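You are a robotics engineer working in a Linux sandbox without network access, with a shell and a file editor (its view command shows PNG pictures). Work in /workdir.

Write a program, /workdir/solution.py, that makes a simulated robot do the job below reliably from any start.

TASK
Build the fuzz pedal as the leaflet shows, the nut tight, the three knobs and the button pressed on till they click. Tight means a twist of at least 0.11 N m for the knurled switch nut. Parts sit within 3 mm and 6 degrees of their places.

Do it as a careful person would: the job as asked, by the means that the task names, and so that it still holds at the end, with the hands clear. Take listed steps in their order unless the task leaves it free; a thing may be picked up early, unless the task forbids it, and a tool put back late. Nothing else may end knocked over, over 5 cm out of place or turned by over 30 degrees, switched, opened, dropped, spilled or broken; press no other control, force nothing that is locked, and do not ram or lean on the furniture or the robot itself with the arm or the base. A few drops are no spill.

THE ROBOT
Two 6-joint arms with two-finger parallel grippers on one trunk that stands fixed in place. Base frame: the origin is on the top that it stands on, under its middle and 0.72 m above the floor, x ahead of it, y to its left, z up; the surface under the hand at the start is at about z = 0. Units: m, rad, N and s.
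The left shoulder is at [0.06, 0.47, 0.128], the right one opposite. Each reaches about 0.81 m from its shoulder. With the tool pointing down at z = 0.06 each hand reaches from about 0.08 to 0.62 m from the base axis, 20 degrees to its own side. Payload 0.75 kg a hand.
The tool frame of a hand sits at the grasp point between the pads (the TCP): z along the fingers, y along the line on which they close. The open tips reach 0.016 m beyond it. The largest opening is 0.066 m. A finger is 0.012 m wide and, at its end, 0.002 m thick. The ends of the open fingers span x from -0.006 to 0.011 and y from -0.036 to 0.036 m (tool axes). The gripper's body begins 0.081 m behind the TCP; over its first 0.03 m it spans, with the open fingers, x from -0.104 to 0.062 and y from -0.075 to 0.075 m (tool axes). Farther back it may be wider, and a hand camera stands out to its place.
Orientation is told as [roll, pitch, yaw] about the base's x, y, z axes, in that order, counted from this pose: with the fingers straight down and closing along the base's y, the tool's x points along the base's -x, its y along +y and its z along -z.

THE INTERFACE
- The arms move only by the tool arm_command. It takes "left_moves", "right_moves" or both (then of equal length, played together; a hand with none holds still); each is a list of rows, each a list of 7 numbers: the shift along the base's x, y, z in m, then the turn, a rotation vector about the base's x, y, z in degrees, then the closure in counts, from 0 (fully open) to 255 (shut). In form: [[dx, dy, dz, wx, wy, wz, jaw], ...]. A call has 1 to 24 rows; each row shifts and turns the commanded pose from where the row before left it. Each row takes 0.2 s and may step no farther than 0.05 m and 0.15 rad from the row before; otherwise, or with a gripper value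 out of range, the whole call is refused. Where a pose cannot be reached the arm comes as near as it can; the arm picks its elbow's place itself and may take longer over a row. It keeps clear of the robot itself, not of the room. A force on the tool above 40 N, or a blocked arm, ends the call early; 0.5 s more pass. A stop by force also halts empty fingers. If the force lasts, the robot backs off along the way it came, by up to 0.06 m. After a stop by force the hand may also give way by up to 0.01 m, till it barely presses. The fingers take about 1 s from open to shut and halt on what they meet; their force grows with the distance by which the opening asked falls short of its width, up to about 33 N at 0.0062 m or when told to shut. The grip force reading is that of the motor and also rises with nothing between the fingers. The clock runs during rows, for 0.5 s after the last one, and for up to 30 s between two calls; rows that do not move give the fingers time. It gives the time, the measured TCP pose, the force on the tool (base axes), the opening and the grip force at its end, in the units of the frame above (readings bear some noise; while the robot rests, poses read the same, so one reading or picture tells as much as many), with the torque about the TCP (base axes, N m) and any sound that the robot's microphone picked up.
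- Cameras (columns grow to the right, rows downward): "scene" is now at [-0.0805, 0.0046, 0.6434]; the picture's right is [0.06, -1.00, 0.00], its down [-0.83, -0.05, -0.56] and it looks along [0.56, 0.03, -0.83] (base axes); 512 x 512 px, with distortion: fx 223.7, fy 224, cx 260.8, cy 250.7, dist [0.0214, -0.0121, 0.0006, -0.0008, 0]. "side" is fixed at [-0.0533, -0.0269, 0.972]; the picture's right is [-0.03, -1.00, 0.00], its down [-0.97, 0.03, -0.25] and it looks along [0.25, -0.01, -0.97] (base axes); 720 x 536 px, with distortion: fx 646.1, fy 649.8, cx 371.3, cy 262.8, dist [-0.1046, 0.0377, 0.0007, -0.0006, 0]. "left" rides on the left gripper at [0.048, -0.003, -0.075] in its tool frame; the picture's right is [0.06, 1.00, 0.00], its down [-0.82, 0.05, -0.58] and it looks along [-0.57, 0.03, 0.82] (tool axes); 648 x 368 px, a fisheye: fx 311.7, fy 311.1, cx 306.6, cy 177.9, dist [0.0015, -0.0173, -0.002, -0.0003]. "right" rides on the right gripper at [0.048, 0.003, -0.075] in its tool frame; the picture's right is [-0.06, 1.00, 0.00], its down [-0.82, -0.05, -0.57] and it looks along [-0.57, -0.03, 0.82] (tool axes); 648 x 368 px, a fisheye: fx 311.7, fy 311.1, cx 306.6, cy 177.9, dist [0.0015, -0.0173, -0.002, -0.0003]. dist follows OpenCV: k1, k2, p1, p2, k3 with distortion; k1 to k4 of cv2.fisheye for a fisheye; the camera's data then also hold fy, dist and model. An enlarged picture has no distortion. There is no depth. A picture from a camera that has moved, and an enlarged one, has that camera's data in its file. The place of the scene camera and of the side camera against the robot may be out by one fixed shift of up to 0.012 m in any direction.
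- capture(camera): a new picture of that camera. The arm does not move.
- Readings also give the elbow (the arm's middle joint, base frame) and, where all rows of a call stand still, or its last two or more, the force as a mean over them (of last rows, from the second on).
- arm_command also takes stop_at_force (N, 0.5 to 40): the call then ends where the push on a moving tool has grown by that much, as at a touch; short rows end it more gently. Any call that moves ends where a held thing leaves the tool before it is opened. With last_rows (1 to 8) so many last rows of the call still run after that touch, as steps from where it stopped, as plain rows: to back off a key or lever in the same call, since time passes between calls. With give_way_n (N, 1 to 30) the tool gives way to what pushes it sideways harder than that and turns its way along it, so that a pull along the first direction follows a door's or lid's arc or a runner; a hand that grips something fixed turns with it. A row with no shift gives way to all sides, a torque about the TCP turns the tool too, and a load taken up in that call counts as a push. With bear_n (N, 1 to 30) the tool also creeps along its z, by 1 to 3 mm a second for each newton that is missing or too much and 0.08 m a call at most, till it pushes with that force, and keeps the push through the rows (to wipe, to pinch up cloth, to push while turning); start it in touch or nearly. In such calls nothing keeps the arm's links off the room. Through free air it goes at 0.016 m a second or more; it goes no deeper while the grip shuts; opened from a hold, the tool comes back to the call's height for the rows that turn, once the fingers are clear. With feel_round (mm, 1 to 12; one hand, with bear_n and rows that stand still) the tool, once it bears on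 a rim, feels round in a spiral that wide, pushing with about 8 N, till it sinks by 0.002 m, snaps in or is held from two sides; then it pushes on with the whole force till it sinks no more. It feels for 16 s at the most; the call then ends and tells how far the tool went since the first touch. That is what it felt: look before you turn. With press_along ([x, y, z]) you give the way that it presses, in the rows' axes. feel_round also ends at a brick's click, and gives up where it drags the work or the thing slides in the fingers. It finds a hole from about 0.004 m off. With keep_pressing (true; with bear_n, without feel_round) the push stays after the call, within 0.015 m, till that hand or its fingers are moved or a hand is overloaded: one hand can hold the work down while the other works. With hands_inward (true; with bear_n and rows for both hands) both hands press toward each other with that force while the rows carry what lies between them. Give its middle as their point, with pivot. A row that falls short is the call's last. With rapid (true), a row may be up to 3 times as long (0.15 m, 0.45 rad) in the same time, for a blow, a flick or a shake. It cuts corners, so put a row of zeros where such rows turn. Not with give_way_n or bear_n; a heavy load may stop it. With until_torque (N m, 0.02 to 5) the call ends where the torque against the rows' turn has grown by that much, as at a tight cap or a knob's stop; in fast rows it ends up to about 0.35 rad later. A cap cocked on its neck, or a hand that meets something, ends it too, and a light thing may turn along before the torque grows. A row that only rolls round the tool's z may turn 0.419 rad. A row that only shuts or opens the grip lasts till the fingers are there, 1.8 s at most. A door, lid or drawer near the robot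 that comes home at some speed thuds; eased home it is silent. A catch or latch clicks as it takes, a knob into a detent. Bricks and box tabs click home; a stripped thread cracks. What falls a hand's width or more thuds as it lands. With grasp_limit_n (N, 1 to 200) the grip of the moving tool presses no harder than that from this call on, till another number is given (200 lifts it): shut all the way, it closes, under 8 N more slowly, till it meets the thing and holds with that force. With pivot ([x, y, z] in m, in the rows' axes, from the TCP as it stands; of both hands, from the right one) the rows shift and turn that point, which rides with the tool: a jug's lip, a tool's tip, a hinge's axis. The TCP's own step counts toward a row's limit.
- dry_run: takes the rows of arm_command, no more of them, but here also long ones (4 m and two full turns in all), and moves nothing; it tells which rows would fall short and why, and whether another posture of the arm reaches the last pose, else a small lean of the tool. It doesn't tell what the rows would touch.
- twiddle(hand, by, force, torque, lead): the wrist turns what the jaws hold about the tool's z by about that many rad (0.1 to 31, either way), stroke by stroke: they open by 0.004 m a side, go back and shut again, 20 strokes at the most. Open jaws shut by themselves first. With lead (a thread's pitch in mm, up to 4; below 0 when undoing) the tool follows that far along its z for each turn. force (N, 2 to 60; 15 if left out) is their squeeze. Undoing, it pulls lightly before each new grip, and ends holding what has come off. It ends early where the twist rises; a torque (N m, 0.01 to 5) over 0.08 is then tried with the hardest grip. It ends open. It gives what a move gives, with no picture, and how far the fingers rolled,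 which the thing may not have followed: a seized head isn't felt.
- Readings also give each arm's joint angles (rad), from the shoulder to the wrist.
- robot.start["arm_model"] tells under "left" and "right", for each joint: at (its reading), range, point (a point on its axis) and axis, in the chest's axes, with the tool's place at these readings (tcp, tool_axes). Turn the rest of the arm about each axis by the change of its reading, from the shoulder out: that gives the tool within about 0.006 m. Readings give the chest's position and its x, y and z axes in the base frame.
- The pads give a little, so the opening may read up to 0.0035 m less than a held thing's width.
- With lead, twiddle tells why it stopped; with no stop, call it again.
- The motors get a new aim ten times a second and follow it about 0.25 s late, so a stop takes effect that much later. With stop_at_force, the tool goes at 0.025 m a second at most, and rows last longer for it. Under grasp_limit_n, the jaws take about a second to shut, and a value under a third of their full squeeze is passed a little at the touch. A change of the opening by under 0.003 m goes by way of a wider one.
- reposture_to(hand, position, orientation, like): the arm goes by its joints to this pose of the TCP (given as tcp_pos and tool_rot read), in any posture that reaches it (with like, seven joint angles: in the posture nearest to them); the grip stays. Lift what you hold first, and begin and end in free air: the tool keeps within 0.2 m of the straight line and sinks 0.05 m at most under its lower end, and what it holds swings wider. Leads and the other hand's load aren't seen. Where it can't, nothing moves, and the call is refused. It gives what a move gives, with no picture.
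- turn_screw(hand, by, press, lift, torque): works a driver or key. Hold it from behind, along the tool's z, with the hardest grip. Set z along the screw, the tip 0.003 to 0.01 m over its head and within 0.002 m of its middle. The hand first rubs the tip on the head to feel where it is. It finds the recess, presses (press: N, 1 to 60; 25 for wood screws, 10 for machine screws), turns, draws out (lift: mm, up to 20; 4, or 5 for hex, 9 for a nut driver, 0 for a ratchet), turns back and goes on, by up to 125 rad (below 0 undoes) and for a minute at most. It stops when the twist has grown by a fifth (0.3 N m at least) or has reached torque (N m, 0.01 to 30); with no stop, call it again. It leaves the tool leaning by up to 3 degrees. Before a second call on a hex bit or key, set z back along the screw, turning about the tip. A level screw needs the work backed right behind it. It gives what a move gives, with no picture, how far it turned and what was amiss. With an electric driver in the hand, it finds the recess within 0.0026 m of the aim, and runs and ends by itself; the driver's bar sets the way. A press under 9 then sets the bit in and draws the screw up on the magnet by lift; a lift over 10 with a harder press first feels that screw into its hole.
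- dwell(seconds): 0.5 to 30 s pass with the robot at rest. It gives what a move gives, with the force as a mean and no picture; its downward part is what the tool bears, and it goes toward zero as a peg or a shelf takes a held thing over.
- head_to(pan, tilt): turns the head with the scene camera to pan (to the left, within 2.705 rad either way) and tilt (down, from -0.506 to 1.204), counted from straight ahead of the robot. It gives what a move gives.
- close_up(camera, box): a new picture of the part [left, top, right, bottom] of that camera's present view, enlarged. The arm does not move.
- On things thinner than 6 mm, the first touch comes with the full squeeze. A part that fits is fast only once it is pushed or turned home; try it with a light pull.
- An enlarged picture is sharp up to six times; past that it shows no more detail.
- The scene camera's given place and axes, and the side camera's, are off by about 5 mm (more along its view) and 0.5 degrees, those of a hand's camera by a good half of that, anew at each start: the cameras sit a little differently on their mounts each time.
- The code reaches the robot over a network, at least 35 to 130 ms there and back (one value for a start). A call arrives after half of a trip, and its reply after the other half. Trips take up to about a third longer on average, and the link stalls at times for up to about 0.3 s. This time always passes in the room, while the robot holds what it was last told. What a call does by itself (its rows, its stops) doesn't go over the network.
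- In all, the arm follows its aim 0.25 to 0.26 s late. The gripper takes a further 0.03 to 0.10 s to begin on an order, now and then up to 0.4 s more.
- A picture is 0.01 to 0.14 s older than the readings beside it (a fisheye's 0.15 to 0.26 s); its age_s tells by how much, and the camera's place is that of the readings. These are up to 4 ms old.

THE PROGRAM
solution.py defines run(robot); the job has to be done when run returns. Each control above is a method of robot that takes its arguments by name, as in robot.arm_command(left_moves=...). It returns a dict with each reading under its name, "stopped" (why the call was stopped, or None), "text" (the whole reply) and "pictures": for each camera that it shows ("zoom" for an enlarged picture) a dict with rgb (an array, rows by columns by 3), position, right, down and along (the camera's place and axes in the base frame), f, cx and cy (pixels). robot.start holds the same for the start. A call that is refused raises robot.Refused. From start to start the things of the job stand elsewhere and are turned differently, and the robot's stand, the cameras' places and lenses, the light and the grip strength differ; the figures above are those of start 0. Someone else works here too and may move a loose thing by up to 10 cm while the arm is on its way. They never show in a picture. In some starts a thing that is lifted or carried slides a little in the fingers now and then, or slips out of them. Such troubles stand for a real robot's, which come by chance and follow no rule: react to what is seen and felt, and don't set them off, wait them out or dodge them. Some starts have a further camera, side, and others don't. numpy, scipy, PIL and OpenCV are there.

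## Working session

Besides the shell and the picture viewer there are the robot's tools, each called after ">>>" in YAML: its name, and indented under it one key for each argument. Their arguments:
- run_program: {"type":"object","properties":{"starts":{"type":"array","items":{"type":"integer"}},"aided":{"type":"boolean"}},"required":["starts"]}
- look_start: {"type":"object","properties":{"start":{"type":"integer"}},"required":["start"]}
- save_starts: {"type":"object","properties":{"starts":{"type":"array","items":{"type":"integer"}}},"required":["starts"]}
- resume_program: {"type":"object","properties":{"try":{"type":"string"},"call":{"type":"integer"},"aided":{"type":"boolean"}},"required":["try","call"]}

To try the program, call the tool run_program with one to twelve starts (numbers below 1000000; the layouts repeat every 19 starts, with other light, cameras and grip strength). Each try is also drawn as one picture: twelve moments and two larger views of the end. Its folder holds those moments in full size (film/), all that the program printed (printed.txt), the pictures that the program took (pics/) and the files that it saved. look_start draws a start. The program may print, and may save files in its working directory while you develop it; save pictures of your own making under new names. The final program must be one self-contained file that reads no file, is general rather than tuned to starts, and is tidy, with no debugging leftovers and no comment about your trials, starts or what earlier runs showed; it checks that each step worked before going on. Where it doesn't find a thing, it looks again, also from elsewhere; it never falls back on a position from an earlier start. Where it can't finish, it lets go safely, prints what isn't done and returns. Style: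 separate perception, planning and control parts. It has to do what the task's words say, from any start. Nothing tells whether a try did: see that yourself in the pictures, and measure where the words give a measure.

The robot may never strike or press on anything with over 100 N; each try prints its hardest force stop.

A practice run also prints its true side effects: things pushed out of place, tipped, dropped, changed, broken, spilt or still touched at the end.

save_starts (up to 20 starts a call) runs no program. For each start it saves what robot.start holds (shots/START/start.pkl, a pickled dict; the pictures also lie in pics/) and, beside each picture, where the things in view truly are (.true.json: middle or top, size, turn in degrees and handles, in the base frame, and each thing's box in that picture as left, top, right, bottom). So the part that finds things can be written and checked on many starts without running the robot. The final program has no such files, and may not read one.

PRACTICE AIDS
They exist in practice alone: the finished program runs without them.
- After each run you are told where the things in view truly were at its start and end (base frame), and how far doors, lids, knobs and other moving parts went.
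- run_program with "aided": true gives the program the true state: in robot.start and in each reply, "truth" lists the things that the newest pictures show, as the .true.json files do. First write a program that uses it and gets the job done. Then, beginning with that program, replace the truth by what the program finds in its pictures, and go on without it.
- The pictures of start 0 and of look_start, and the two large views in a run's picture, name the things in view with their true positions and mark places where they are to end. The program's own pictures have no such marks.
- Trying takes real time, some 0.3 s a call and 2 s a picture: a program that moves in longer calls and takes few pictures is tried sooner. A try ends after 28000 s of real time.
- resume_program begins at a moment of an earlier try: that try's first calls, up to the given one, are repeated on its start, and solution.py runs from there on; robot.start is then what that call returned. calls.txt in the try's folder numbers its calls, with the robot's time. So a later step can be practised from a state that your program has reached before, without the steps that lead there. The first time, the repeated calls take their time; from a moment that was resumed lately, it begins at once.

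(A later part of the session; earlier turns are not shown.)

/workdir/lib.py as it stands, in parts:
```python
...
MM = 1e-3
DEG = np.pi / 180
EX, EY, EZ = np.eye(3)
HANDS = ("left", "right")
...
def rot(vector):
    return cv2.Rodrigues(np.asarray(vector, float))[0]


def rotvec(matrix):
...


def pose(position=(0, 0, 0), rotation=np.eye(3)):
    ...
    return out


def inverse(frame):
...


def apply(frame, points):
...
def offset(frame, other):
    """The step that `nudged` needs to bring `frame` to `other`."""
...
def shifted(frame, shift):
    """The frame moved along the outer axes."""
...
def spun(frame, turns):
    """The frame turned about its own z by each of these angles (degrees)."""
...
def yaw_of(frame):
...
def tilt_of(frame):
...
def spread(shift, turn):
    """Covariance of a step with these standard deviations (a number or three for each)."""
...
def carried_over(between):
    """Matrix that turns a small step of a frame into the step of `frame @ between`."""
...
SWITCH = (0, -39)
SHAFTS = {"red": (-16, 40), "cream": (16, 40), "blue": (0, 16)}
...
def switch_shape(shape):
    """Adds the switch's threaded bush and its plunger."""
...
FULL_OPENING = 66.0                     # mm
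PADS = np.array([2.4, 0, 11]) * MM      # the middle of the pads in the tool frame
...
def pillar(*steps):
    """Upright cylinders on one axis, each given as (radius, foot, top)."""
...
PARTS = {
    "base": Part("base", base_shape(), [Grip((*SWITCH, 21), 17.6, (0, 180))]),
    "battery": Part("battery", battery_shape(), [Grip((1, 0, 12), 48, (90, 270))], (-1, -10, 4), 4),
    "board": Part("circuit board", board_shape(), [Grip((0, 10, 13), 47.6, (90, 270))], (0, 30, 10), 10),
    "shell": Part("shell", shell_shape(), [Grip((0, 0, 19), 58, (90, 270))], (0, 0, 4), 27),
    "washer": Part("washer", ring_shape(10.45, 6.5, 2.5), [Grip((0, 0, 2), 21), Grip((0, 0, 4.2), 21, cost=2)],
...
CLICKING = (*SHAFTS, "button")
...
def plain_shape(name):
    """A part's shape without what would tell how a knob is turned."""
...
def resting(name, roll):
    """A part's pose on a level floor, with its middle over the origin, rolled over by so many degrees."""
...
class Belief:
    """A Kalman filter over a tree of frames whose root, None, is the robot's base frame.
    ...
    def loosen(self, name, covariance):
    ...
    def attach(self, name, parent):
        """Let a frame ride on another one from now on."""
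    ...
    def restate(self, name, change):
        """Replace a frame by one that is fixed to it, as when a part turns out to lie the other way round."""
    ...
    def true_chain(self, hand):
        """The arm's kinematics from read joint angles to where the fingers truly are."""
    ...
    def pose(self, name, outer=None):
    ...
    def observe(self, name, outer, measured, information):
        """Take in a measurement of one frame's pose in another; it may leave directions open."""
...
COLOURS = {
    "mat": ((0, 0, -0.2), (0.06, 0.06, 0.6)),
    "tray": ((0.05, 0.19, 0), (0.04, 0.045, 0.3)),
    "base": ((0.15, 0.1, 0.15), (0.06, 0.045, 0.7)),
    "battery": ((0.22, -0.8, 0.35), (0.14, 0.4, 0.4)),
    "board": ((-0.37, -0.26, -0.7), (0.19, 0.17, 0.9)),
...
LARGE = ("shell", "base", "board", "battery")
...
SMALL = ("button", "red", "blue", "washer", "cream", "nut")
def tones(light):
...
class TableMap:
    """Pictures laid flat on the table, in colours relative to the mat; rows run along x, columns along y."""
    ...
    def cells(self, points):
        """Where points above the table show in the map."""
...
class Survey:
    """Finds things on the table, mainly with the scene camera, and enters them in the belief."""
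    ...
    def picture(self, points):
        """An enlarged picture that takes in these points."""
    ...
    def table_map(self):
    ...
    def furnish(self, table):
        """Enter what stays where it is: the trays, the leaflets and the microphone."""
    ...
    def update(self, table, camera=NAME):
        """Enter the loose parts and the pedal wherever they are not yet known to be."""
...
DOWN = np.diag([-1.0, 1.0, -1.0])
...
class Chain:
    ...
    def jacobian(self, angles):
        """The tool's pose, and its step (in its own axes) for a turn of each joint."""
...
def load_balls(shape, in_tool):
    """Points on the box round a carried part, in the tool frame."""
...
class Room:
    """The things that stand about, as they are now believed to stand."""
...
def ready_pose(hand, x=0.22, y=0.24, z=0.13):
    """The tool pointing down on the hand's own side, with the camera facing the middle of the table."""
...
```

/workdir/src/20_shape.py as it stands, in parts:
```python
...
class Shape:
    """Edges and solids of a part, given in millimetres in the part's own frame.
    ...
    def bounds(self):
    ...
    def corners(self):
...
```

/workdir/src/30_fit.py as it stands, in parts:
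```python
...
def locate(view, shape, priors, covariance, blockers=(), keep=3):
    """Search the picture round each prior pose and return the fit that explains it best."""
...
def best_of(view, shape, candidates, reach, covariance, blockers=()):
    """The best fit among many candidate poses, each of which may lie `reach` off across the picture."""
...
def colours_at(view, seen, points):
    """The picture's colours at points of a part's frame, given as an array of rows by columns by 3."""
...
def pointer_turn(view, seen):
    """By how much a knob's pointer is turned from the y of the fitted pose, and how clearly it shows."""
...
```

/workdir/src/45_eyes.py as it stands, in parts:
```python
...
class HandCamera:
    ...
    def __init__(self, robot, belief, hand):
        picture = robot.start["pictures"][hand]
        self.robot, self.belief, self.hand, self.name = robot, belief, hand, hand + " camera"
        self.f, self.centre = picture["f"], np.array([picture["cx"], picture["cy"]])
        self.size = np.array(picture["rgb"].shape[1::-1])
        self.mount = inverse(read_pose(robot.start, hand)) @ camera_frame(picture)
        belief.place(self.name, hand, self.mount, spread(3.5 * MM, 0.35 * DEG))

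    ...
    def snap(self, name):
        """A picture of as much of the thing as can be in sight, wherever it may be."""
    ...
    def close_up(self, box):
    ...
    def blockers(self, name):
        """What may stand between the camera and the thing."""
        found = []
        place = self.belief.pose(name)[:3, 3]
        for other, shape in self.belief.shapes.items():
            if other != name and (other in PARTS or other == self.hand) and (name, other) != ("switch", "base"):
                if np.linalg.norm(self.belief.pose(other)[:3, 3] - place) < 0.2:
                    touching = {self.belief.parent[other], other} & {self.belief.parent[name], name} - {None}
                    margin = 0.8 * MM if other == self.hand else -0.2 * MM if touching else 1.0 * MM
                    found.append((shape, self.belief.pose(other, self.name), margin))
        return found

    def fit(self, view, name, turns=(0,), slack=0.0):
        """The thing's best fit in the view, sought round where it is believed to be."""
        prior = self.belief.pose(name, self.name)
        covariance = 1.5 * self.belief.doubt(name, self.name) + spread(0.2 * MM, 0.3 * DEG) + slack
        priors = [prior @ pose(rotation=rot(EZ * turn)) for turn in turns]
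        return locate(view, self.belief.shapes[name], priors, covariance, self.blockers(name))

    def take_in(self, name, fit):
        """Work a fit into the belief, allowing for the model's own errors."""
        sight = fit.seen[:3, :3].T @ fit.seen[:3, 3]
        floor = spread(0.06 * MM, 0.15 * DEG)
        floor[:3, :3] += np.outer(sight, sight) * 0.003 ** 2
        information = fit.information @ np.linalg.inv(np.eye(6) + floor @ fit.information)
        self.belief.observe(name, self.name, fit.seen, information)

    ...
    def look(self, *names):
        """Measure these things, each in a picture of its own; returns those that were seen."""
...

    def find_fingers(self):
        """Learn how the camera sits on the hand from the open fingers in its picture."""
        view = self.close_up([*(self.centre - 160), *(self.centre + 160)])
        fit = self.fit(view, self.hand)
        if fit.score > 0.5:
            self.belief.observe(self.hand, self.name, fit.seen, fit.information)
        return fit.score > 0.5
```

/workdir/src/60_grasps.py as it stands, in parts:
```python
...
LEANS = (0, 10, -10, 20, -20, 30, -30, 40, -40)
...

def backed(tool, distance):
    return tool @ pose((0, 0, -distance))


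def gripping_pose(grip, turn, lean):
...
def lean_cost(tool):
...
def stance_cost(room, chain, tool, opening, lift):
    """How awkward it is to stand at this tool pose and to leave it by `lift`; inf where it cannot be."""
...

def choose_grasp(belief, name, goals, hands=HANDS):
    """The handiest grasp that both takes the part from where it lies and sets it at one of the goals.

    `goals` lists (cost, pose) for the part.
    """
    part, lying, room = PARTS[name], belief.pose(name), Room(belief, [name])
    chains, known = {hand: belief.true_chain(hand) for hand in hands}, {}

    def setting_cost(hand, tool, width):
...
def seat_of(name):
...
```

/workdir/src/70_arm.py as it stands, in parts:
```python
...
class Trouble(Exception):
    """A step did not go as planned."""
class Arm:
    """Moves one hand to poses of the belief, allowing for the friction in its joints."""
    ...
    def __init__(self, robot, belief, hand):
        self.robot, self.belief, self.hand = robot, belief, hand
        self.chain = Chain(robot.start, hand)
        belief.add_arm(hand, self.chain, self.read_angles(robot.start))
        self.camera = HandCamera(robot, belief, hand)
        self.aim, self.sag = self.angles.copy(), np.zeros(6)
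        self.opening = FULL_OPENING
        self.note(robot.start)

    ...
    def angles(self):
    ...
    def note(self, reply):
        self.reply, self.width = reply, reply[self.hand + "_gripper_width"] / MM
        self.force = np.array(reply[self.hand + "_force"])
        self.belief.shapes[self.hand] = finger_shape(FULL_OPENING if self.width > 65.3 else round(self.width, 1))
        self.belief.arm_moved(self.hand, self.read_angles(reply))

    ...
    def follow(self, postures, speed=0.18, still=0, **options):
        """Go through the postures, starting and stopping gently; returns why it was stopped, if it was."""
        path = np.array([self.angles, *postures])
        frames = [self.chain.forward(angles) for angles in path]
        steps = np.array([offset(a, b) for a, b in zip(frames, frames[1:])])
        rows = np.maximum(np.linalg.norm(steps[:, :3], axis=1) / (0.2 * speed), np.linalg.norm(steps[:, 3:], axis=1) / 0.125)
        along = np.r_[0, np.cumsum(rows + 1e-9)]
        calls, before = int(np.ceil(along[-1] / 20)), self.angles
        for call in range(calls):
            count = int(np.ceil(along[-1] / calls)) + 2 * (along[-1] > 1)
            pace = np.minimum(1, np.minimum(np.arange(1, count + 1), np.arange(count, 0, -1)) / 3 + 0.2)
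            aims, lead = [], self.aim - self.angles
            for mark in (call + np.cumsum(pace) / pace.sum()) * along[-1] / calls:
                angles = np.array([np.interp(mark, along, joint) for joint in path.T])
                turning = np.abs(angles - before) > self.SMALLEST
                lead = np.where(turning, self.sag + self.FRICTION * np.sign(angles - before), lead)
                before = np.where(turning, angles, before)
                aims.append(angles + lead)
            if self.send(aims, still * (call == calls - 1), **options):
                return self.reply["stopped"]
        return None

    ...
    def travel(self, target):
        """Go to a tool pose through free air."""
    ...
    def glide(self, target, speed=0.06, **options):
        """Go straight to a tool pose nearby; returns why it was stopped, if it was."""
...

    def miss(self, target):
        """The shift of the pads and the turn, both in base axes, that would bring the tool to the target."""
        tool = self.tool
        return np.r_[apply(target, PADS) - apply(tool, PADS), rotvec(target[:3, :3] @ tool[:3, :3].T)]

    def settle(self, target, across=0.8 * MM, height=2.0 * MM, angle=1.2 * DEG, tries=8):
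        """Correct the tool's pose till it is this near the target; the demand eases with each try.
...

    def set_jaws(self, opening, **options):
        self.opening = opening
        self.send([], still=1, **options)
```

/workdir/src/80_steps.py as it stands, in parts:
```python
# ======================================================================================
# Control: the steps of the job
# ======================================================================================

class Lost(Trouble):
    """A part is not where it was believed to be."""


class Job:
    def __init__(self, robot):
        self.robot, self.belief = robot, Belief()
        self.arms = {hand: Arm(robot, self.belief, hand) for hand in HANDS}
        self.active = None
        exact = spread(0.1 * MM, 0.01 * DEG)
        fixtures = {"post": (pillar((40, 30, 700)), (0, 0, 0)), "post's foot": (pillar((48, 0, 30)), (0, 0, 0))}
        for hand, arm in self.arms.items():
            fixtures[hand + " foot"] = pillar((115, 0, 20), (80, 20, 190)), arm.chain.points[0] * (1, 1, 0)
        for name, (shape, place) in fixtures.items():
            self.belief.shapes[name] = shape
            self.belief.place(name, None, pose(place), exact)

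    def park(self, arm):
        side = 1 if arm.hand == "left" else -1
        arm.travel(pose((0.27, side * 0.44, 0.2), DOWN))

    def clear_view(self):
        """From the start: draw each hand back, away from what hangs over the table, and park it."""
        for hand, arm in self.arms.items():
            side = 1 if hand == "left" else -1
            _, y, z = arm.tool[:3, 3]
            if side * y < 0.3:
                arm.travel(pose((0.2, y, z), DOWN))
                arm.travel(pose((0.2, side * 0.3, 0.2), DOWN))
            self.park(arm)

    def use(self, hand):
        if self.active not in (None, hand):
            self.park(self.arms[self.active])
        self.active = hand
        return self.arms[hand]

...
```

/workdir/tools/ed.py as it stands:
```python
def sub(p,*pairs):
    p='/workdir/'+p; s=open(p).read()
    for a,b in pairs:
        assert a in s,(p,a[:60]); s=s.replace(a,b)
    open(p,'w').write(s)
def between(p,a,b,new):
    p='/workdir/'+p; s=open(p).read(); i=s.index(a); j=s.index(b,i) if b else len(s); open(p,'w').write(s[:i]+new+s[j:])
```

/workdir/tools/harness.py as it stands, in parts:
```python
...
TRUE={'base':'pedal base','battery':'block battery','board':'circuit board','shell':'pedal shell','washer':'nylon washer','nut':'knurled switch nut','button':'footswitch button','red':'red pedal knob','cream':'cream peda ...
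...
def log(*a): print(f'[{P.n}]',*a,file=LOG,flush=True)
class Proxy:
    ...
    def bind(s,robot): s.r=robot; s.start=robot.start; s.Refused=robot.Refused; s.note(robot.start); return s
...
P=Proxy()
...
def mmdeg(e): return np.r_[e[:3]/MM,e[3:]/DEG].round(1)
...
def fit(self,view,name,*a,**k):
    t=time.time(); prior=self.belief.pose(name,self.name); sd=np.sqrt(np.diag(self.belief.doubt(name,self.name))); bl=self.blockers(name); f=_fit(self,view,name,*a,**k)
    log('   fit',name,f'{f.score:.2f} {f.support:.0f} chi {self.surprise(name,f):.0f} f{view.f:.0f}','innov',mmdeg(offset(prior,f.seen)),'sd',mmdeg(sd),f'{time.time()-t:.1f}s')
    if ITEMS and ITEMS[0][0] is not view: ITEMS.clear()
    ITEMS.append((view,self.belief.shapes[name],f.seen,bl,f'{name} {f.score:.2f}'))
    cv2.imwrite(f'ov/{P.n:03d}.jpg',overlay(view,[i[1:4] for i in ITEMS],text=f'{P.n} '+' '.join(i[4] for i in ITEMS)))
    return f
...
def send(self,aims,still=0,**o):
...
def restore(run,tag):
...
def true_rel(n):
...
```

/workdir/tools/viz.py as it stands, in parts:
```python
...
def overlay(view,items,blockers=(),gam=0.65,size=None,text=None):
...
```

```bash
cd /workdir && python3 - <<'E'
import sys; sys.path.insert(0,'tools')
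from ed import *
between('src/45_eyes.py','    def fit(self, view','    def take_in','''    def fit(self, view, name, change=pose()):
        """The thing's best fit in the view, sought round where it is believed to be, or round a changed pose."""
        slopes = carried_over(change)
        covariance = 1.5 * slopes @ self.belief.doubt(name, self.name) @ slopes.T + spread(0.2 * MM, 0.3 * DEG)
        prior = self.belief.pose(name, self.name) @ change
        return locate(view, self.belief.shapes[name], [prior], covariance, self.blockers(name))

''')
between('src/45_eyes.py','    def find_fingers',None,'''    def find_fingers(self):
        """Learn how the camera sits on the hand from the open fingers in its picture."""
        fit = self.fit(self.close_up([*(self.centre - 160), *(self.centre + 160)]), self.hand)
        if fit.score > 0.7:
            self.belief.observe(self.hand, self.name, fit.seen, fit.information)
            self.finger_sightings += 1

    def any_way_round(self, view, name):
        """The best fit of a part near its believed place, whichever side it lies on and however it is turned."""
        shape, frame = self.belief.shapes[name], self.belief.pose(name)
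        under = pose((*apply(frame, shape.middle())[:2], apply(frame, shape.corners())[:, 2].min().clip(0)))
        back, candidates = inverse(self.belief.pose(self.name)), []
        for roll in (0,) if name == "base" else (0, 90, 180, -90):
            turns = (0,) if name in SMALL and roll % 180 == 0 else range(0, 360, 12)
            candidates += [back @ turned @ resting(name, roll) for turned in spun(under, turns)]
        reach = 0.008 + 2 * np.sqrt(np.trace(self.belief.doubt(name, self.name)[:3, :3]) / 3)
        return best_of(view, shape, candidates, reach, spread(4 * MM, 7 * DEG), self.blockers(name))

    def has_colour(self, view, name, seen):
        """Whether the hue of a fitted part's core, against that of the whole picture, suits the part."""
        core = self.belief.shapes[name].middle() + np.mgrid[-5:6, -5:6, 0:1].T[0] * MM
        hue = np.median(tones(np.log(colours_at(view, seen, core) + 10)), (0, 1))
        ground = np.median(tones(np.log(view.rgb[::8, ::8] + 10.0)), (0, 1))
        return np.linalg.norm((hue - ground - COLOURS[name][0])[:2]) < 0.5

    def recognise(self, name):
        """A first look at a part: whether it is there, and which way round it lies."""
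        belief, view = self.belief, self.snap(name)
        changes = spun(pose(), (0, 180) if name in LARGE else (0,))
        fit = max((self.fit(view, name, change) for change in changes), key=lambda fit: fit.score)
        if fit.score < 0.72:
            other = self.any_way_round(view, name)
            fit = other if other.score > fit.score + 0.04 else fit
        if fit.score < 0.45 or (name in CLICKING and not self.has_colour(view, name, fit.seen)):
            return False
        middle = belief.shapes[name].middle()
        turn = (inverse(belief.pose(name, self.name)) @ fit.seen)[:3, :3]
        belief.restate(name, pose(middle - turn @ middle, turn))
        belief.loosen(name, spread(2 * MM, 5 * DEG * (1, 1, 1) if name != "base" else np.array([0, 0, 5]) * DEG))
        self.take_in(name, fit)
        if name in SHAFTS and tilt_of(belief.pose(name)) < 45 * DEG:
            self.find_pointer(view, name, fit.seen)
        return True

    def find_pointer(self, view, name, seen):
        """Give an upright knob its turn; where its top shows no pointer, it stands on its head."""
        turn, clarity = pointer_turn(view, seen)
        if clarity > 0.15:
            self.belief.restate(name, pose(rotation=rot(turn * EZ)))
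            self.belief.shapes[name] = PARTS[name].shape
        else:
            self.belief.restate(name, resting(name, 180))
''')
sub('src/45_eyes.py',('5 * DEG * (1, 1, 1) if name != "base" else np.array([0, 0, 5]) * DEG','np.array([0, 0, 5] if name == "base" else [5, 5, 5]) * DEG'),
("        belief.place(self.name, hand,","        self.finger_sightings = 0\n        belief.place(self.name, hand,"))

between('src/60_grasps.py','LEANS =','def backed','''LEANS = (0, 10, -10, 20, -20, 30, -30, 45, -45, 135, -135)


@dataclass
class Goal:
    frame: np.ndarray       # a pose in which to set a part down
    cost: float = 0.0
    is_seat: bool = False


@dataclass
class Grasp:
    hand: str
    tool: np.ndarray        # the tool's pose in the part's frame
    width: float            # of the part between the pads (mm)
    opening: float          # of the fingers on the way in (mm)
    cost: float


''')
between('src/60_grasps.py','def choose_grasp',None,'''def choose_goal(room, chain, in_part, width, goals, known, limit=np.inf):
    """The cost of the handiest goal for a part that is held so, and that goal; `known` keeps the stances tried."""
    best = (limit, None)
    for goal in goals:
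        tool = goal.frame @ in_part
        if goal.cost + lean_cost(tool) < best[0] and lean_cost(tool) < (3 if goal.is_seat else 8):
            key = (id(chain), width, *np.round(tool[:3].ravel(), 4) + 0.0)
            if key not in known:
                known[key] = stance_cost(room, chain, tool, min(width + 5, FULL_OPENING), 0.06 * EZ)
            best = min(best, (goal.cost + known[key], goal), key=lambda entry: entry[0])
    return best


def choose_grasp(belief, name, goals, handicaps, failed):
    """The handiest grasp that both takes the part from where it lies and sets it at one of the goals, or None.

    `handicaps` gives a cost for each hand; `failed` lists tool poses at which a grip went wrong.
    """
    lying, room, known = belief.pose(name), Room(belief, [name]), {}
    chains = {hand: belief.true_chain(hand) for hand in handicaps}
    best = Grasp(None, None, 0, 0, 40)
    for lean, hand, grip in itertools.product(LEANS, handicaps, PARTS[name].grips):
        for turn in grip.turns:
            in_part = gripping_pose(grip, turn, lean)
            tool = lying @ in_part
            least = min(goal.cost + lean_cost(goal.frame @ in_part) for goal in goals)
            extra = handicaps[hand] + grip.cost + sum(3 for other in failed if np.abs(other - tool).max() < 0.4)
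            for spare, cost in ((14, extra), (8, extra + 1)):
                if cost + lean_cost(tool) + least < best.cost and lean_cost(tool) < 8:
                    opening = min(grip.width + spare, FULL_OPENING)
                    cost += stance_cost(room, chains[hand], tool, opening, -0.05 * tool[:3, 2])
                    setting, goal = choose_goal(room, chains[hand], in_part, grip.width, goals, known, best.cost - cost)
                    if goal is not None:
                        best = Grasp(hand, in_part, grip.width, opening, cost + setting)
    return best if best.hand else None


def place_cost(belief, room, name, frame):
    """How poor a place this is for a part: far from either shoulder, near the post, or hemmed in."""
    spots = apply(frame, np.array([(*SWITCH, 0), (*SHAFTS["red"], 0), (*SHAFTS["cream"], 0)] if name == "base" else [(0, 0, 0)]) * MM)
    reach = max(np.hypot(*(spots - chain.points[0])[:, :2].T).max() for chain in belief.chains.values())
    from_post = np.hypot(*spots[:, :2].T) - (0.18, 0.15, 0.15)[:len(spots)]
    headroom = room.gap(pose(), np.array([(*spots[0, :2], 0.2, 0.11)]))
    gap = room.gap(frame, load_balls(PARTS[name].shape, pose()))
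    shortfalls = np.array([(reach - 0.52) / 0.02, -from_post.min() / 0.012, (0.01 - headroom) / 0.01, (0.028 - gap) / 0.009])
    return np.inf if gap < 0.003 and name != "base" else (np.maximum(shortfalls, 0) ** 2).sum()


def free_places(belief, name, count):
    """The best places on the open mat where both hands can get at a part, as goals."""
    room = Room(belief, [name])
    frames = [frame for x in np.arange(0.14, 0.35, 0.015) for y in np.arange(-0.12, 0.121, 0.015)
              for frame in spun(pose((x, y, 0)), range(0, 360, 30) if name == "base" else (0, 45, 90, 135) if name in LARGE else (0,))]
    costs = np.array([place_cost(belief, room, name, frame) + 5 * np.hypot(frame[0, 3] - 0.2, frame[1, 3]) for frame in frames])
    return [Goal(frames[k], costs[k]) for k in np.argsort(costs)[:count]]


''')
sub('src/70_arm.py',("+ 2 * (along[-1] > 1)","+ 2 * (along[-1] > 0.5)"),
('''    def miss(self, target):''','''    def press(self, target):
        """Go straight to a tool pose that something may keep the hand from reaching."""
        sag = self.sag
        if self.glide(target, still=1):
            raise Trouble(f"the {self.hand} hand was stopped: {self.reply['stopped']}")
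        self.sag = sag

    def miss(self, target):'''),
('''        self.opening = FULL_OPENING
''','''        self.opening, self.clicks = FULL_OPENING, 0
'''),
('''        self.force = np.array(reply[self.hand + "_force"])
''','''        self.force, self.twist = np.array(reply[self.hand + "_force"]), reply[self.hand + "_torque"][2]
        self.clicks += any(sound in reply.get("text", "").partition("heard:")[2] for sound in ("snap", "click"))
'''))
open('src/80_steps.py','w').write('''# ======================================================================================
# Control: the job
# ======================================================================================

class Job:
    """Builds the pedal one small step at a time, each chosen from what is now believed."""

    PITCH = 1.0 * MM        # of the switch's thread

    def __init__(self, robot):
        self.robot, self.belief = robot, Belief()
        self.arms = {hand: Arm(robot, self.belief, hand) for hand in HANDS}
        self.arm = self.arms["left"]        # the arm at work; the other one is parked
        self.survey = None
        self.done, self.failed_grips = set(), []
        fixtures = {"post": (pillar((40, 30, 700)), (0, 0, 0)), "post's foot": (pillar((48, 0, 30)), (0, 0, 0))}
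        for hand, arm in self.arms.items():
            fixtures[hand + " foot"] = pillar((115, 0, 20), (80, 20, 190)), arm.chain.points[0] * (1, 1, 0)
        for name, (shape, place) in fixtures.items():
            self.belief.shapes[name] = shape
            self.belief.place(name, None, pose(place), spread(0.1 * MM, 0.01 * DEG))

    def remaining(self):
        return [name for name in PARTS if name not in self.done]

    def build(self):
        self.clear_view()
        self.survey = Survey(self.robot, self.belief)
        table = self.survey.table_map()
        self.survey.furnish(table)
        self.survey.update(table)
        self.work()

    def work(self):
        troubled = False
        for _ in range(70):
            if not self.remaining():
                break
            try:
                if troubled:
                    self.recover()
                troubled = False
                self.advance(self.remaining()[0])
            except (Trouble, self.robot.Refused) as trouble:
                print(f"{trouble}; trying again")
                troubled = True
        self.park(self.arm)

    def advance(self, name):
        """Do whatever the next part now needs."""
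        if self.arm.load:
            self.deliver(self.arm.load)
        elif name not in self.belief.shapes or "base" not in self.belief.shapes:
            self.search(name if "base" in self.belief.shapes else "base")
        elif name == "base":
            self.prepare_base()
        elif self.belief.parent[name] != "base":
            self.pick(name)
        elif name == "nut":
            self.screw_nut()
        elif name in CLICKING:
            self.press_home(name)

    # ---- keeping track of things

    def park(self, arm):
        arm.travel(pose((0.27, (1 if arm.hand == "left" else -1) * 0.44, 0.2), DOWN))

    def clear_view(self):
        """From the start: draw each hand back, away from what hangs over the table, and park it."""
        for hand, arm in self.arms.items():
            side = 1 if hand == "left" else -1
            _, y, z = arm.tool[:3, 3]
            if side * y < 0.3:
                arm.travel(pose((0.2, y, z), DOWN))
                arm.travel(pose((0.2, side * 0.3, 0.2), DOWN))
            self.park(arm)

    def use(self, hand):
        if self.arm.hand != hand:
            self.park(self.arm)
        self.arm = self.arms[hand]
        return self.arm

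    def forget(self, name, why):
        """Give up the believed place of a part; returns the trouble to raise."""
        self.belief.attach(name, None)
        self.belief.shapes.pop(name, None)
        self.done.discard(name)
        return Trouble(f"the {PARTS[name].label} {why}")

    def recover(self):
        """After any trouble: get the hand clear and survey the table again."""
        arm = self.arm
        if arm.load and arm.width < 8:
            print(self.forget(arm.load, "has left the fingers"))
        if not arm.load:
            arm.set_jaws(min(max(arm.opening, arm.width + 8), FULL_OPENING), grasp_limit_n=200)
        if arm.tool[2, 3] < 0.12:
            arm.glide(shifted(arm.tool, 0.05 * EZ), still=1)
        self.park(arm)
        self.survey.update(self.survey.table_map())

    def search(self, name):
        """Look for a part with each hand's camera in turn."""
        self.survey.mistaken.clear()
        for hand, (x, y) in itertools.product(HANDS, ((0.17, 0.36), (0.3, 0.3), (0.2, 0.16), (0.2, 0.0))):
            arm = self.use(hand)
            arm.travel(ready_pose(hand, x, y, 0.14))
            view = arm.camera.close_up([*(arm.camera.centre - 170), *(arm.camera.centre + 170)])
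            self.survey.update(TableMap([view], self.belief.pose(arm.camera.name)), arm.camera.name)
            if name in self.belief.shapes:
                return
        raise Trouble(f"the {PARTS[name].label} is nowhere to be seen")

    def inspect(self, name):
        """Look at a loose part from close by."""
        camera = self.arm.camera
        if camera.finger_sightings < 2:
            camera.find_fingers()
        if name in self.survey.rough or not camera.look(name):
            if not camera.recognise(name):
                self.survey.mistaken.append((name, self.belief.pose(name)[:3, 3] * (1, 1, 0)))
                raise self.forget(name, "is not where it was seen")
            self.survey.rough.discard(name)

    def watch(self, name):
        """Look at a part that the hand holds or has just let go, which may have shifted; returns whether it was seen."""
        for shift, turn in ((0.5, 1.5), (3, 8)):
            self.belief.loosen(name, spread(shift * MM, turn * DEG))
            if self.arm.camera.look(name):
                return True
        return False

    def watch_pedal(self, name):
        """Look at what shows where a part belongs on the pedal, which may have been pushed."""
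        marks = ["base"]
        if self.belief.parent.get("shell") == "base" and name != "shell":
            marks = ["shell", "board" if name in SHAFTS else "switch"]
        for doubt in (1, 6):
            self.belief.loosen("base", spread(np.array([doubt, doubt, 0]) * MM, np.array([0, 0, doubt]) * DEG))
            for loose in ("shell", "board") if len(marks) > 1 else ():
                self.belief.loosen(loose, spread(np.array([0.2, 0.2, 0]) * MM, np.array([0, 0, 0.5]) * DEG))
            if marks[0] in self.arm.camera.look(*marks):
                return True
        return False

    def find_pedal(self, name):
        if not self.watch_pedal(name):
            self.belief.shapes.pop("base")
            raise Trouble("the pedal is not where it was seen")

    def lies_flat(self, name):
        frame = self.belief.pose(name)
        flat = pose((*frame[:2, 3], 0), rot(yaw_of(frame) * EZ))
        self.belief.observe(name, None, flat, np.diag(np.array([0, 0, 1 / (0.4 * MM), 1 / (0.2 * DEG), 1 / (0.2 * DEG), 0]) ** 2))

    # ---- taking and setting down

    def prepare_base(self):
        """Leave the base where it is if both hands can work on it there, else take it up."""
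        belief = self.belief
        cost = place_cost(belief, Room(belief, ["base"]), "base", belief.pose("base"))
        if cost > 2 and cost > free_places(belief, "base", 1)[0].cost + 2:
            self.pick("base")
            return
        for hand in sorted(HANDS, key=lambda hand: hand != self.arm.hand):
            self.use(hand).travel(pose(apply(belief.pose("base"), (0, 0, 0.125)), ready_pose(hand)[:3, :3]))
            self.inspect("base")
            self.lies_flat("base")
        belief.shapes["switch"] = switch_shape(Shape(0.8))
        belief.place("switch", "base", pose(), spread(0.05 * MM, 0.05 * DEG))
        self.done.add("base")

    def seat(self, name):
        """Where a part belongs."""
        if name in SHAFTS:
            return self.belief.pose("board") @ inverse(seat_of("board")) @ seat_of(name)
        return self.belief.pose("base") @ seat_of(name)

    def goals(self, name):
        """Where a part may be set down: its seat if its turn has come, or else a place on the mat for a new grip."""
        if name == "base":
            return free_places(self.belief, name, 12)
        part, tilt = PARTS[name], tilt_of(self.belief.pose(name))
        goals = []
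        if name == self.remaining()[0] and "base" in self.belief.shapes and tilt < 40 * DEG:
            any_turn = part.round or (name in SHAFTS and name in self.survey.rough)
            seat = shifted(self.seat(name), part.drop * MM * EZ)
            goals += [Goal(frame, 0, True) for frame in spun(seat, range(0, 360, 15) if any_turn else (0,))]
        for place in free_places(self.belief, name, 2):
            turned = spun(place.frame, range(0, 360, 180 if name in LARGE else 45))
            goals += [Goal(frame, 7 + place.cost) for frame in turned]
            if tilt > 110 * DEG:
                goals += [Goal(frame @ resting(name, roll), 12 + place.cost) for frame in turned for roll in (90, -90)]
        return goals

    def plan_grasp(self, name, other_hand_cost):
        handicaps = {hand: other_hand_cost * (hand != self.arm.hand) for hand in HANDS}
        grasp = choose_grasp(self.belief, name, self.goals(name), handicaps, self.failed_grips)
        if grasp is None:
            self.survey.rough.add(name)
            raise Trouble(f"there is no way to take the {PARTS[name].label}")
        return grasp

    def pick(self, name):
        belief = self.belief
        grasp = self.plan_grasp(name, 0.2)
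        for _ in range(2):
            arm = self.use(grasp.hand)
            arm.opening = grasp.opening
            arm.travel(backed(belief.pose(name) @ grasp.tool, 0.075))
            self.inspect(name)
            grasp = self.plan_grasp(name, 2.0)
            if grasp.hand == arm.hand:
                break
        arm = self.use(grasp.hand)
        arm.opening = grasp.opening
        clear = apply(inverse(grasp.tool), belief.shapes[name].corners())[:, 2].min() * -1 + 0.024
        arm.travel(backed(belief.pose(name) @ grasp.tool, clear + 0.01))
        self.inspect(name)
        arm.settle(backed(belief.pose(name) @ grasp.tool, clear), 1.2 * MM, 4 * MM, 1.5 * DEG)
        arm.press(backed(belief.pose(name) @ grasp.tool, 0.002))
        self.watch(name)
        arm.settle(belief.pose(name) @ grasp.tool, 1.0 * MM, 1.3 * MM, 1.2 * DEG, tries=5)
        self.failed_grips.append(arm.tool)
        arm.set_jaws(0)
        if abs(arm.width - grasp.width + 1) > 3.5:
            arm.opening = grasp.opening
            raise self.forget(name, "is not well between the fingers")
        belief.attach(name, arm.hand)
        belief.loosen(name, spread(1.0 * MM, 3 * DEG))
        if arm.glide(shifted(arm.tool, 0.04 * EZ), 0.08, still=1) or arm.width < 8:
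            raise Trouble(f"the {PARTS[name].label} did not come up")
        self.failed_grips.pop()

    def deliver(self, name):
        """Take the carried part to its seat or, where this grip does not allow that, to a free place."""
        arm, belief = self.arm, self.belief
        seen = self.watch(name)
        goals = [goal for goal in self.goals(name) if seen or not goal.is_seat]
        goal = choose_goal(Room(belief), belief.true_chain(arm.hand), belief.pose(arm.hand, name), round(arm.width), goals, {})[1]
        if goal is None:
            self.set_down(name, shifted(belief.pose(name), -apply(belief.pose(name), belief.shapes[name].corners())[:, 2].min() * EZ))
        elif goal.is_seat:
            self.insert(name, yaw_of(inverse(self.seat(name)) @ goal.frame))
        else:
            self.set_down(name, goal.frame)

    def holding_at(self, frame, height):
        """The tool pose that holds the carried part this high over a pose."""
        return shifted(frame, height * EZ) @ inverse(self.belief.pose(self.arm.load, self.arm.hand))

    def height_over(self, frame):
        return self.belief.pose(self.arm.load)[2, 3] - frame[2, 3]

    def lower(self, frame, lowest):
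        """Bring the carried part down in short steps, till it clicks, is held up, or has been aimed at the lowest height."""
        aim, clicks = self.height_over(frame), self.arm.clicks
        while aim > lowest and self.height_over(frame) - aim < 0.0045 and self.arm.clicks == clicks:
            aim = max(aim - 0.004, lowest)
            self.arm.press(self.holding_at(frame, aim))

    def release(self, name, parent):
        arm = self.arm
        arm.set_jaws(min(arm.width + 7, FULL_OPENING))
        self.belief.attach(name, parent)
        arm.glide(backed(arm.tool, 0.045), 0.08, still=1)

    def set_down(self, name, frame):
        self.arm.travel(self.holding_at(frame, 0.035))
        self.watch(name)
        self.arm.glide(self.holding_at(frame, 0.008), still=1)
        self.lower(frame, -0.015)
        self.release(name, None)
        self.belief.loosen(name, spread(2 * MM, 5 * DEG))
        self.belief.shapes[name] = plain_shape(name)
        self.survey.rough.add(name)
        self.inspect(name)

    # ---- fitting

    def insert(self, name, turn):
        """Line the carried part up over its seat, turned so about its axis, and lower it home."""
        arm, part = self.arm, PARTS[name]

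        def seat():
            return self.seat(name) @ pose(rotation=rot(turn * EZ))

        hover = self.holding_at(seat(), max(part.entry + 20, 70 - part.seat[2]) * MM)
        if name == "shell":     # it would hide the base from the camera
            arm.travel(shifted(hover, 0.065 * hover[:3, 1] * np.sign(hover[:2, 1] @ (arm.chain.points[0] - hover[:3, 3])[:2])))
        else:
            arm.travel(hover)
        self.find_pedal(name)
        self.watch(name)
        if name == "shell":
            arm.glide(self.holding_at(seat(), 0.064), 0.1)
        height = (part.entry + 3) * MM
        arm.press(self.holding_at(seat(), height + 0.003))
        for attempt in range(6):
            self.watch_pedal(name)
            if not self.watch(name):
                raise Trouble(f"the {part.label} has shifted in the fingers")
            arm.settle(self.holding_at(seat(), height), 0.7 * MM, 2 * MM, 0.8 * DEG, tries=6)
            clicks = arm.clicks
            self.lower(seat(), (part.drop or -8) * MM)
            self.watch(name)
            if arm.clicks > clicks or self.height_over(seat()) < (part.drop + 2.5) * MM:
                break
            height = self.height_over(seat()) + 0.003
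            arm.press(self.holding_at(seat(), height + 0.001))
        else:
            raise Trouble(f"the {part.label} does not go on")
        self.release(name, "base")
        self.check_seat(name, arm.clicks > clicks)

    def misfit(self, name):
        """How far a part is beside its seat, above it, and turned from it."""
        between = inverse(self.seat(name)) @ self.belief.pose(name)
        angle = tilt_of(between) if PARTS[name].round else np.linalg.norm(rotvec(between[:3, :3]))
        return np.hypot(*between[:2, 3]), between[2, 3], angle

    def check_seat(self, name, clicked):
        """See whether a part that was let go sits as it should; if not, it counts as loose again."""
        belief, part = self.belief, PARTS[name]
        self.find_pedal(name)
        if part.drop:
            sink = belief.pose(name)[2, 3] - self.seat(name)[2, 3] - (0.0055 if name == "nut" else 0)
            belief.restate(name, inverse(belief.pose(name)) @ shifted(belief.pose(name), -sink * EZ))
            belief.loosen(name, spread(np.array([1, 1, 4]) * MM, 4 * DEG))
        if not self.watch(name):
            raise self.forget(name, "is not to be seen on the pedal")
        aside, above, angle = self.misfit(name)
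        allowed = {"nut": 7.5, **dict.fromkeys(CLICKING, 5)}.get(name, 1.8) * MM
        if not clicked and (aside > 2.6 * MM or above > allowed or angle > (8 if part.round else 5) * DEG):
            belief.attach(name, None)
            print(f"the {part.label} does not sit right; taking it up again")
        elif clicked or name not in ("nut", *CLICKING):
            self.done.add(name)

    def upright_tool(self, name, height):
        """The hand that best stands upright on a part's axis with its pads at this height over the seat, and its pose."""
        room, options = Room(self.belief, [name, "base", "switch"]), []
        for hand, frame in itertools.product(HANDS, spun(shifted(self.seat(name), height * EZ), range(0, 360, 30))):
            tool = frame @ pose(rotation=DOWN) @ pose(-PADS)
            cost = stance_cost(room, self.belief.true_chain(hand), tool, 30 * (name == "nut"), 0.04 * EZ)
            options.append((cost + 0.5 * (hand != self.arm.hand), hand, tool))
        return min(options, key=lambda entry: entry[0])[1:]

    def press_home(self, name):
        """Press on a knob or the button with the shut fingertips till it clicks."""
        hand, tool = self.upright_tool(name, PARTS[name].shape.bounds()[1][2] + 0.005)
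        arm = self.use(hand)
        arm.opening = 2
        arm.travel(backed(tool, 0.025))
        self.find_pedal(name)
        hand, tool = self.upright_tool(name, PARTS[name].shape.bounds()[1][2] + 0.005)
        arm.settle(backed(tool, 0.005))
        clicks = arm.clicks
        for force in (8, 15, 25):
            if arm.clicks == clicks:
                arm.send([], still=12, bear_n=force)
        arm.opening = 40
        arm.glide(backed(arm.tool, 0.035), still=1)
        self.find_pedal(name)
        if arm.clicks > clicks or (self.watch(name) and self.misfit(name)[1] < 1.2 * MM):
            self.done.add(name)
        else:
            self.belief.attach(name, None)

    # ---- the nut

    def nut_stance(self):
        """The tool pose, at the present turn of the hand, for a grip low on the nut."""
        place = np.r_[self.seat("nut")[:2, 3], self.belief.pose("nut")[2, 3] + 0.0185]
        return pose(place, rot(yaw_of(self.arm.tool @ pose(rotation=DOWN)) * EZ) @ DOWN)

    def take_nut(self):
        """Wind the wrist back and bring the open fingers round the nut; returns how high it stands over its seat."""
        arm = self.arm
        arm.wind_back()
        self.find_pedal("nut")
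        self.belief.loosen("nut", spread(np.array([0, 0, 1]) * MM, 0))
        if not self.watch("nut"):
            raise Trouble("the nut is not to be seen")
        arm.settle(self.nut_stance(), 0.8 * MM, 1.0 * MM, 1.0 * DEG, tries=6)
        return self.belief.pose("nut")[2, 3] - self.belief.pose("shell")[2, 3] - 0.0315

    def screw_nut(self):
        """Run the nut down its thread with a light grip, then tighten it."""
        hand, tool = self.upright_tool("nut", 0.014)
        arm = self.use(hand)
        arm.opening = 30
        arm.travel(backed(tool, 0.03))
        arm.wind_back()
        self.find_pedal("nut")
        arm.settle(shifted(self.nut_stance(), 0.012 * EZ), 1.2 * MM, 4 * MM)
        arm.press(shifted(self.nut_stance(), 0.002 * EZ))
        for _ in range(12):
            gap = self.take_nut()
            if gap < 0.55 * MM:
                break
            arm.set_jaws(0, grasp_limit_n=15)
            arm.roll(min(5.4, 2 * np.pi * (gap - 0.25 * MM) / self.PITCH))
            arm.set_jaws(30, grasp_limit_n=200)
        else:
            raise Trouble("the nut does not run down")
        for _ in range(3):
            tight = self.tighten()
            if tight:
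                self.done.add("nut")
                break
            self.take_nut()
        arm.glide(shifted(arm.tool, 0.04 * EZ), still=1)

    def tighten(self):
        """One stroke with the full grip, bearing down so that the pedal stays put; returns whether the twist was reached."""
        arm, bearing = self.arm, {"bear_n": 14, "keep_pressing": True}
        arm.set_jaws(0)
        arm.send([], still=8, **bearing)
        twists, tight = [], False
        while not tight and len(twists) < 21:
            arm.roll(0.25, 0.05, **bearing)
            twists.append(arm.twist)
            tight = len(twists) > 3 and np.median(twists[-3:]) > max(np.median(twists[:3]) + 0.2, 0.37)
        arm.send([], still=3, bear_n=2)
        arm.set_jaws(30)
        arm.press(shifted(arm.tool, 0.003 * EZ))
        return tight


def run(robot):
    job = Job(robot)
    try:
        job.build()
    except (Trouble, robot.Refused) as trouble:
        print(trouble)
    left_over = [PARTS[name].label for name in job.remaining()]
    print("not done: " + ", ".join(left_over) if left_over else "the pedal is built")
''')
sub('src/70_arm.py',('''    def set_jaws(''','''    def wind_back(self):
        """Turn the last joint anticlockwise till it is near its stop."""
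        sense = np.sign(self.chain.jacobian(self.angles)[1][5, 5])
        if abs(sense * self.angles[5] + 2.75) > 0.1:
            self.roll(-2.75 - sense * self.angles[5], still=1)

    def set_jaws('''))
sub('src/45_eyes.py',('and (name, other) != ("switch", "base")','and (name, other) != ("switch", "base")'))
E
./build.sh; cat > solution.py <<'E'
import sys; sys.path.insert(0,'/workdir/tools')
from harness import *
def run(robot): dev_run(robot)
E
cat >> tools/harness.py <<'E'
# ---- tracing of the job
def trace(cls,*names):
    for n in names:
        def mk(n,f):
            def g(self,*a,**k):
                log('>>',n,*[x for x in a if isinstance(x,str)]); r=f(self,*a,**k)
                if isinstance(r,(bool,np.bool_,float)): log('<<',n,r if isinstance(r,(bool,np.bool_)) else round(r*1000,2))
                return r
            return g
        setattr(cls,n,mk(n,getattr(cls,n)))
trace(Job,'pick','deliver','set_down','insert','press_home','screw_nut','take_nut','tighten','recover','search','prepare_base')
trace(HandCamera,'recognise','has_colour')
def wrapm(cls,n):
    def deco(h):
        f=getattr(cls,n); setattr(cls,n,lambda self,*a,**k:h(f,self,*a,**k))
    return deco
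def tr(n):
    try: e,t,z=true_rel(n); return f'true {e} tilt {t}'
    except KeyError: return ''
@wrapm(Job,'lower')
def _(f,s,frame,lowest):
    n=s.arm.load; log('   lower from',mmdeg(offset(frame,s.belief.pose(n)))); f(s,frame,lowest); log('   lower to',mmdeg(offset(frame,s.belief.pose(n))))
@wrapm(Job,'check_seat')
def _(f,s,n,clicked):
    try: f(s,n,clicked)
    finally: log('== seat',n,'clicked',clicked,mmdeg(offset(s.seat(n),s.belief.pose(n))),tr(n),n in s.done)
@wrapm(Job,'advance')
def _(f,s,n):
    st=P.start; P.start=None; pickle.dump((s,None,P.n),open(f'cp_{P.n}.pkl','wb')); P.start=st; log('== step',n,f't={P.t:.0f}')
    try: f(s,n)
    except Exception as e: log('!! trouble',repr(e)); raise
@wrapm(HandCamera,'any_way_round')
def _(f,s,view,n):
    t=time.time(); r=f(s,view,n); log('   any way',n,f'{r.score:.2f} tilt {tilt_of(s.belief.pose(s.name)@r.seen)/DEG:.0f} {time.time()-t:.1f}s')
    cv2.imwrite(f'ov/{P.n:03d}w.jpg',overlay(view,[(s.belief.shapes[n],r.seen,s.blockers(n))],text=f'{P.n} any {n} {r.score:.2f}')); return r
_pt=lib.pointer_turn
def pt(*a): r=_pt(*a); log('   pointer',np.round(r,2)); return r
lib.pointer_turn=pt
@wrapm(Survey,'update')
def _(f,s,table,*a):
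    t=time.time(); f(s,table,*a); B=s.belief
    im=np.clip(np.exp(table.colour[...,2:]+np.dstack([table.colour[...,1],0*table.colour[...,0],table.colour[...,0]]))*100,0,255).astype(np.uint8)*table.known[...,None]
    im=np.ascontiguousarray(im[::-1,::-1]); out=[]
    for n in PARTS:
        if n in B.shapes:
            m=apply(B.pose(n),B.shapes[n].middle()); c=table.cells(m[None])[0]; cv2.putText(im,n,(int(1039-c[1]),int(539-c[0])),0,.45,(0,255,255),1)
            if TRUE[n] in P.truth: out.append(f"{n} {((m-P.truth[TRUE[n]]['centre'])*1000).round().astype(int)}")
        else: out.append(n+' MISSING')
    cv2.imwrite(f'ov/{P.n:03d}map.jpg',im); log('   survey',*out,f'{time.time()-t:.1f}s')
_print=print
def lprint(*a): _print(f'[{P.n}]',*a); log('PRINT',*a)
lib.print=lprint
def dev_run(robot,resume=None):
    P.bind(robot); t=time.time()
    try:
        if resume:
            job,_=restore(*resume); job.work(); print(job.remaining())
        else: lib.run(P)
    except Exception: print(traceback.format_exc()[-900:]); log(traceback.format_exc())
    print(f'calls {P.n} t {P.t:.0f} real {time.time()-t:.0f}')
E
sed -i 's/^    log(.   grasp.*$/    log("   grasp",name,None if g is None else (g.hand,f"cost {g.cost:.1f} open {g.opening:.0f} z in part",g.tool[:3,2].round(2),"cam side",(belief.pose(name)@g.tool)[:2,0].round(1)),f"{time.time()-t:.1f}s"); return g/' tools/harness.py; python3 -c "
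import os; os.chdir('/tmp'); import sys; sys.path.insert(0,'/workdir/tools'); import harness"
```

```text
(no output)
```

>>> run_program:
  starts: [7]
  aided: true

```text
start 7: the program ran to its end; ended at 734 s after 895 calls; force stops 2, the hardest at 60 N; side effects: none; picture: runs/022_start7/film.png
truly, at the start (base frame, m): pedal base middle [0.178, 0.052, 0.029], turned 90.0 degrees; block battery middle [0.088, 0.135, 0.009], turned -50.0 degrees; circuit board middle [0.408, 0.085, 0.017], turned -43.0 degrees; pedal shell middle [0.386, 0.374, 0.022], turned 46.0 degrees; nylon washer middle [0.26, -0.07, 0.017], turned -90.0 degrees; knurled switch nut middle [0.348, 0.004, 0.004], turned -123.0 degrees; footswitch button middle [0.363, -0.078, 0.011], turned 101.0 degrees; blue pedal knob middle [0.202, -0.136, 0.008], turned 125.0 degrees; red pedal knob middle [0.212, 0.119, 0.008], turned -166.0 degrees; cream pedal knob middle [0.297, -0.262, 0.008], turned 99.0 degrees; boom microphone middle [0.48, -0.12, 0.287], turned 90.0 degrees; knob board middle [0.29, -0.125, 0.008], turned -90.0 degrees; case board middle [0.345, 0.278, 0.008], turned -110.0 degrees; pedal leaflet middle [0.604, 0.03, 0.133], turned -90.0 degrees; pickup leaflet middle [0.604, 0.455, 0.133], turned -90.0 degrees
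truly, at the end (base frame, m): pedal base middle [0.179, 0.055, 0.029], turned 92.0 degrees; block battery middle [0.189, 0.056, 0.014], turned 91.0 degrees; circuit board middle [0.149, 0.054, 0.028], turned 92.0 degrees; pedal shell middle [0.179, 0.055, 0.019], turned 92.0 degrees; nylon washer middle [0.24, -0.433, 0.001], turned -62.0 degrees; knurled switch nut middle [0.348, 0.004, 0.004], turned -123.0 degrees; footswitch button middle [0.362, -0.078, 0.011], turned 102.0 degrees; blue pedal knob middle [0.202, -0.136, 0.008], turned 125.0 degrees; red pedal knob middle [0.212, 0.119, 0.008], turned -166.0 degrees; cream pedal knob middle [0.297, -0.262, 0.008], turned 99.0 degrees; case board middle [0.345, 0.278, 0.008], turned -110.0 degrees; pickup leaflet middle [0.604, 0.455, 0.133], turned -90.0 degrees; knob board middle [0.29, -0.126, 0.008], turned -90.0 degrees; boom microphone middle [0.48, -0.12, 0.287], turned 90.0 degrees
no way to take the washer; trying again
[474] there is no way to take the washer; trying again
[484] there is no way to take the washer; trying again
[494] there is no way to take the washer; trying again
[504] there is no way to take the washer; trying again
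[514] there is no way to take the washer; trying again
[524] there is no way to take the washer; trying again
[534] there is no way to take the washer; trying again
[544] there is no way to take the washer; trying again
[554] there is no way to take the washer; trying again
[564] there is no way to take the washer; trying again
[574] there is no way to take the washer; trying again
[584] there is no way to take the washer; trying again
[594] there is no way to take the washer; trying again
[604] there is no way to take the washer; trying again
[614] there is no way to take the washer; trying again
[624] there is no way to take the washer; trying again
[634] there is no way to take the washer; trying again
[644] there is no way to take the washer; trying again
[654] there is no way to take the washer; trying again
[664] there is no way to take the washer; trying again
[674] there is no way to take the washer; trying again
[684] there is no way to take the washer; trying again
[694] there is no way to take the washer; trying again
[704] there is no way to take the washer; trying again
[714] there is no way to take the washer; trying again
[724] there is no way to take the washer; trying again
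[734] there is no way to take the washer; trying again
[744] there is no way to take the washer; trying again
[754] there is no way to take the washer; trying again
[764] there is no way to take the washer; trying again
[774] there is no way to take the washer; trying again
[784] there is no way to take the washer; trying again
[794] there is no way to take the washer; trying again
[804] there is no way to take the washer; trying again
[814] there is no way to take the washer; trying again
[824] there is no way to take the washer; trying again
[834] there is no way to take the washer; trying again
[844] there is no way to take the washer; trying again
[854] there is no way to take the washer; trying again
[864] there is no way to take the washer; trying again
[874] there is no way to take the washer; trying again
[884] there is no way to take the washer; trying again
[894] there is no way to take the washer; trying again
[895] not done: washer, nut, red knob, cream knob, blue knob, button
calls 895 t 734 real 1181
```

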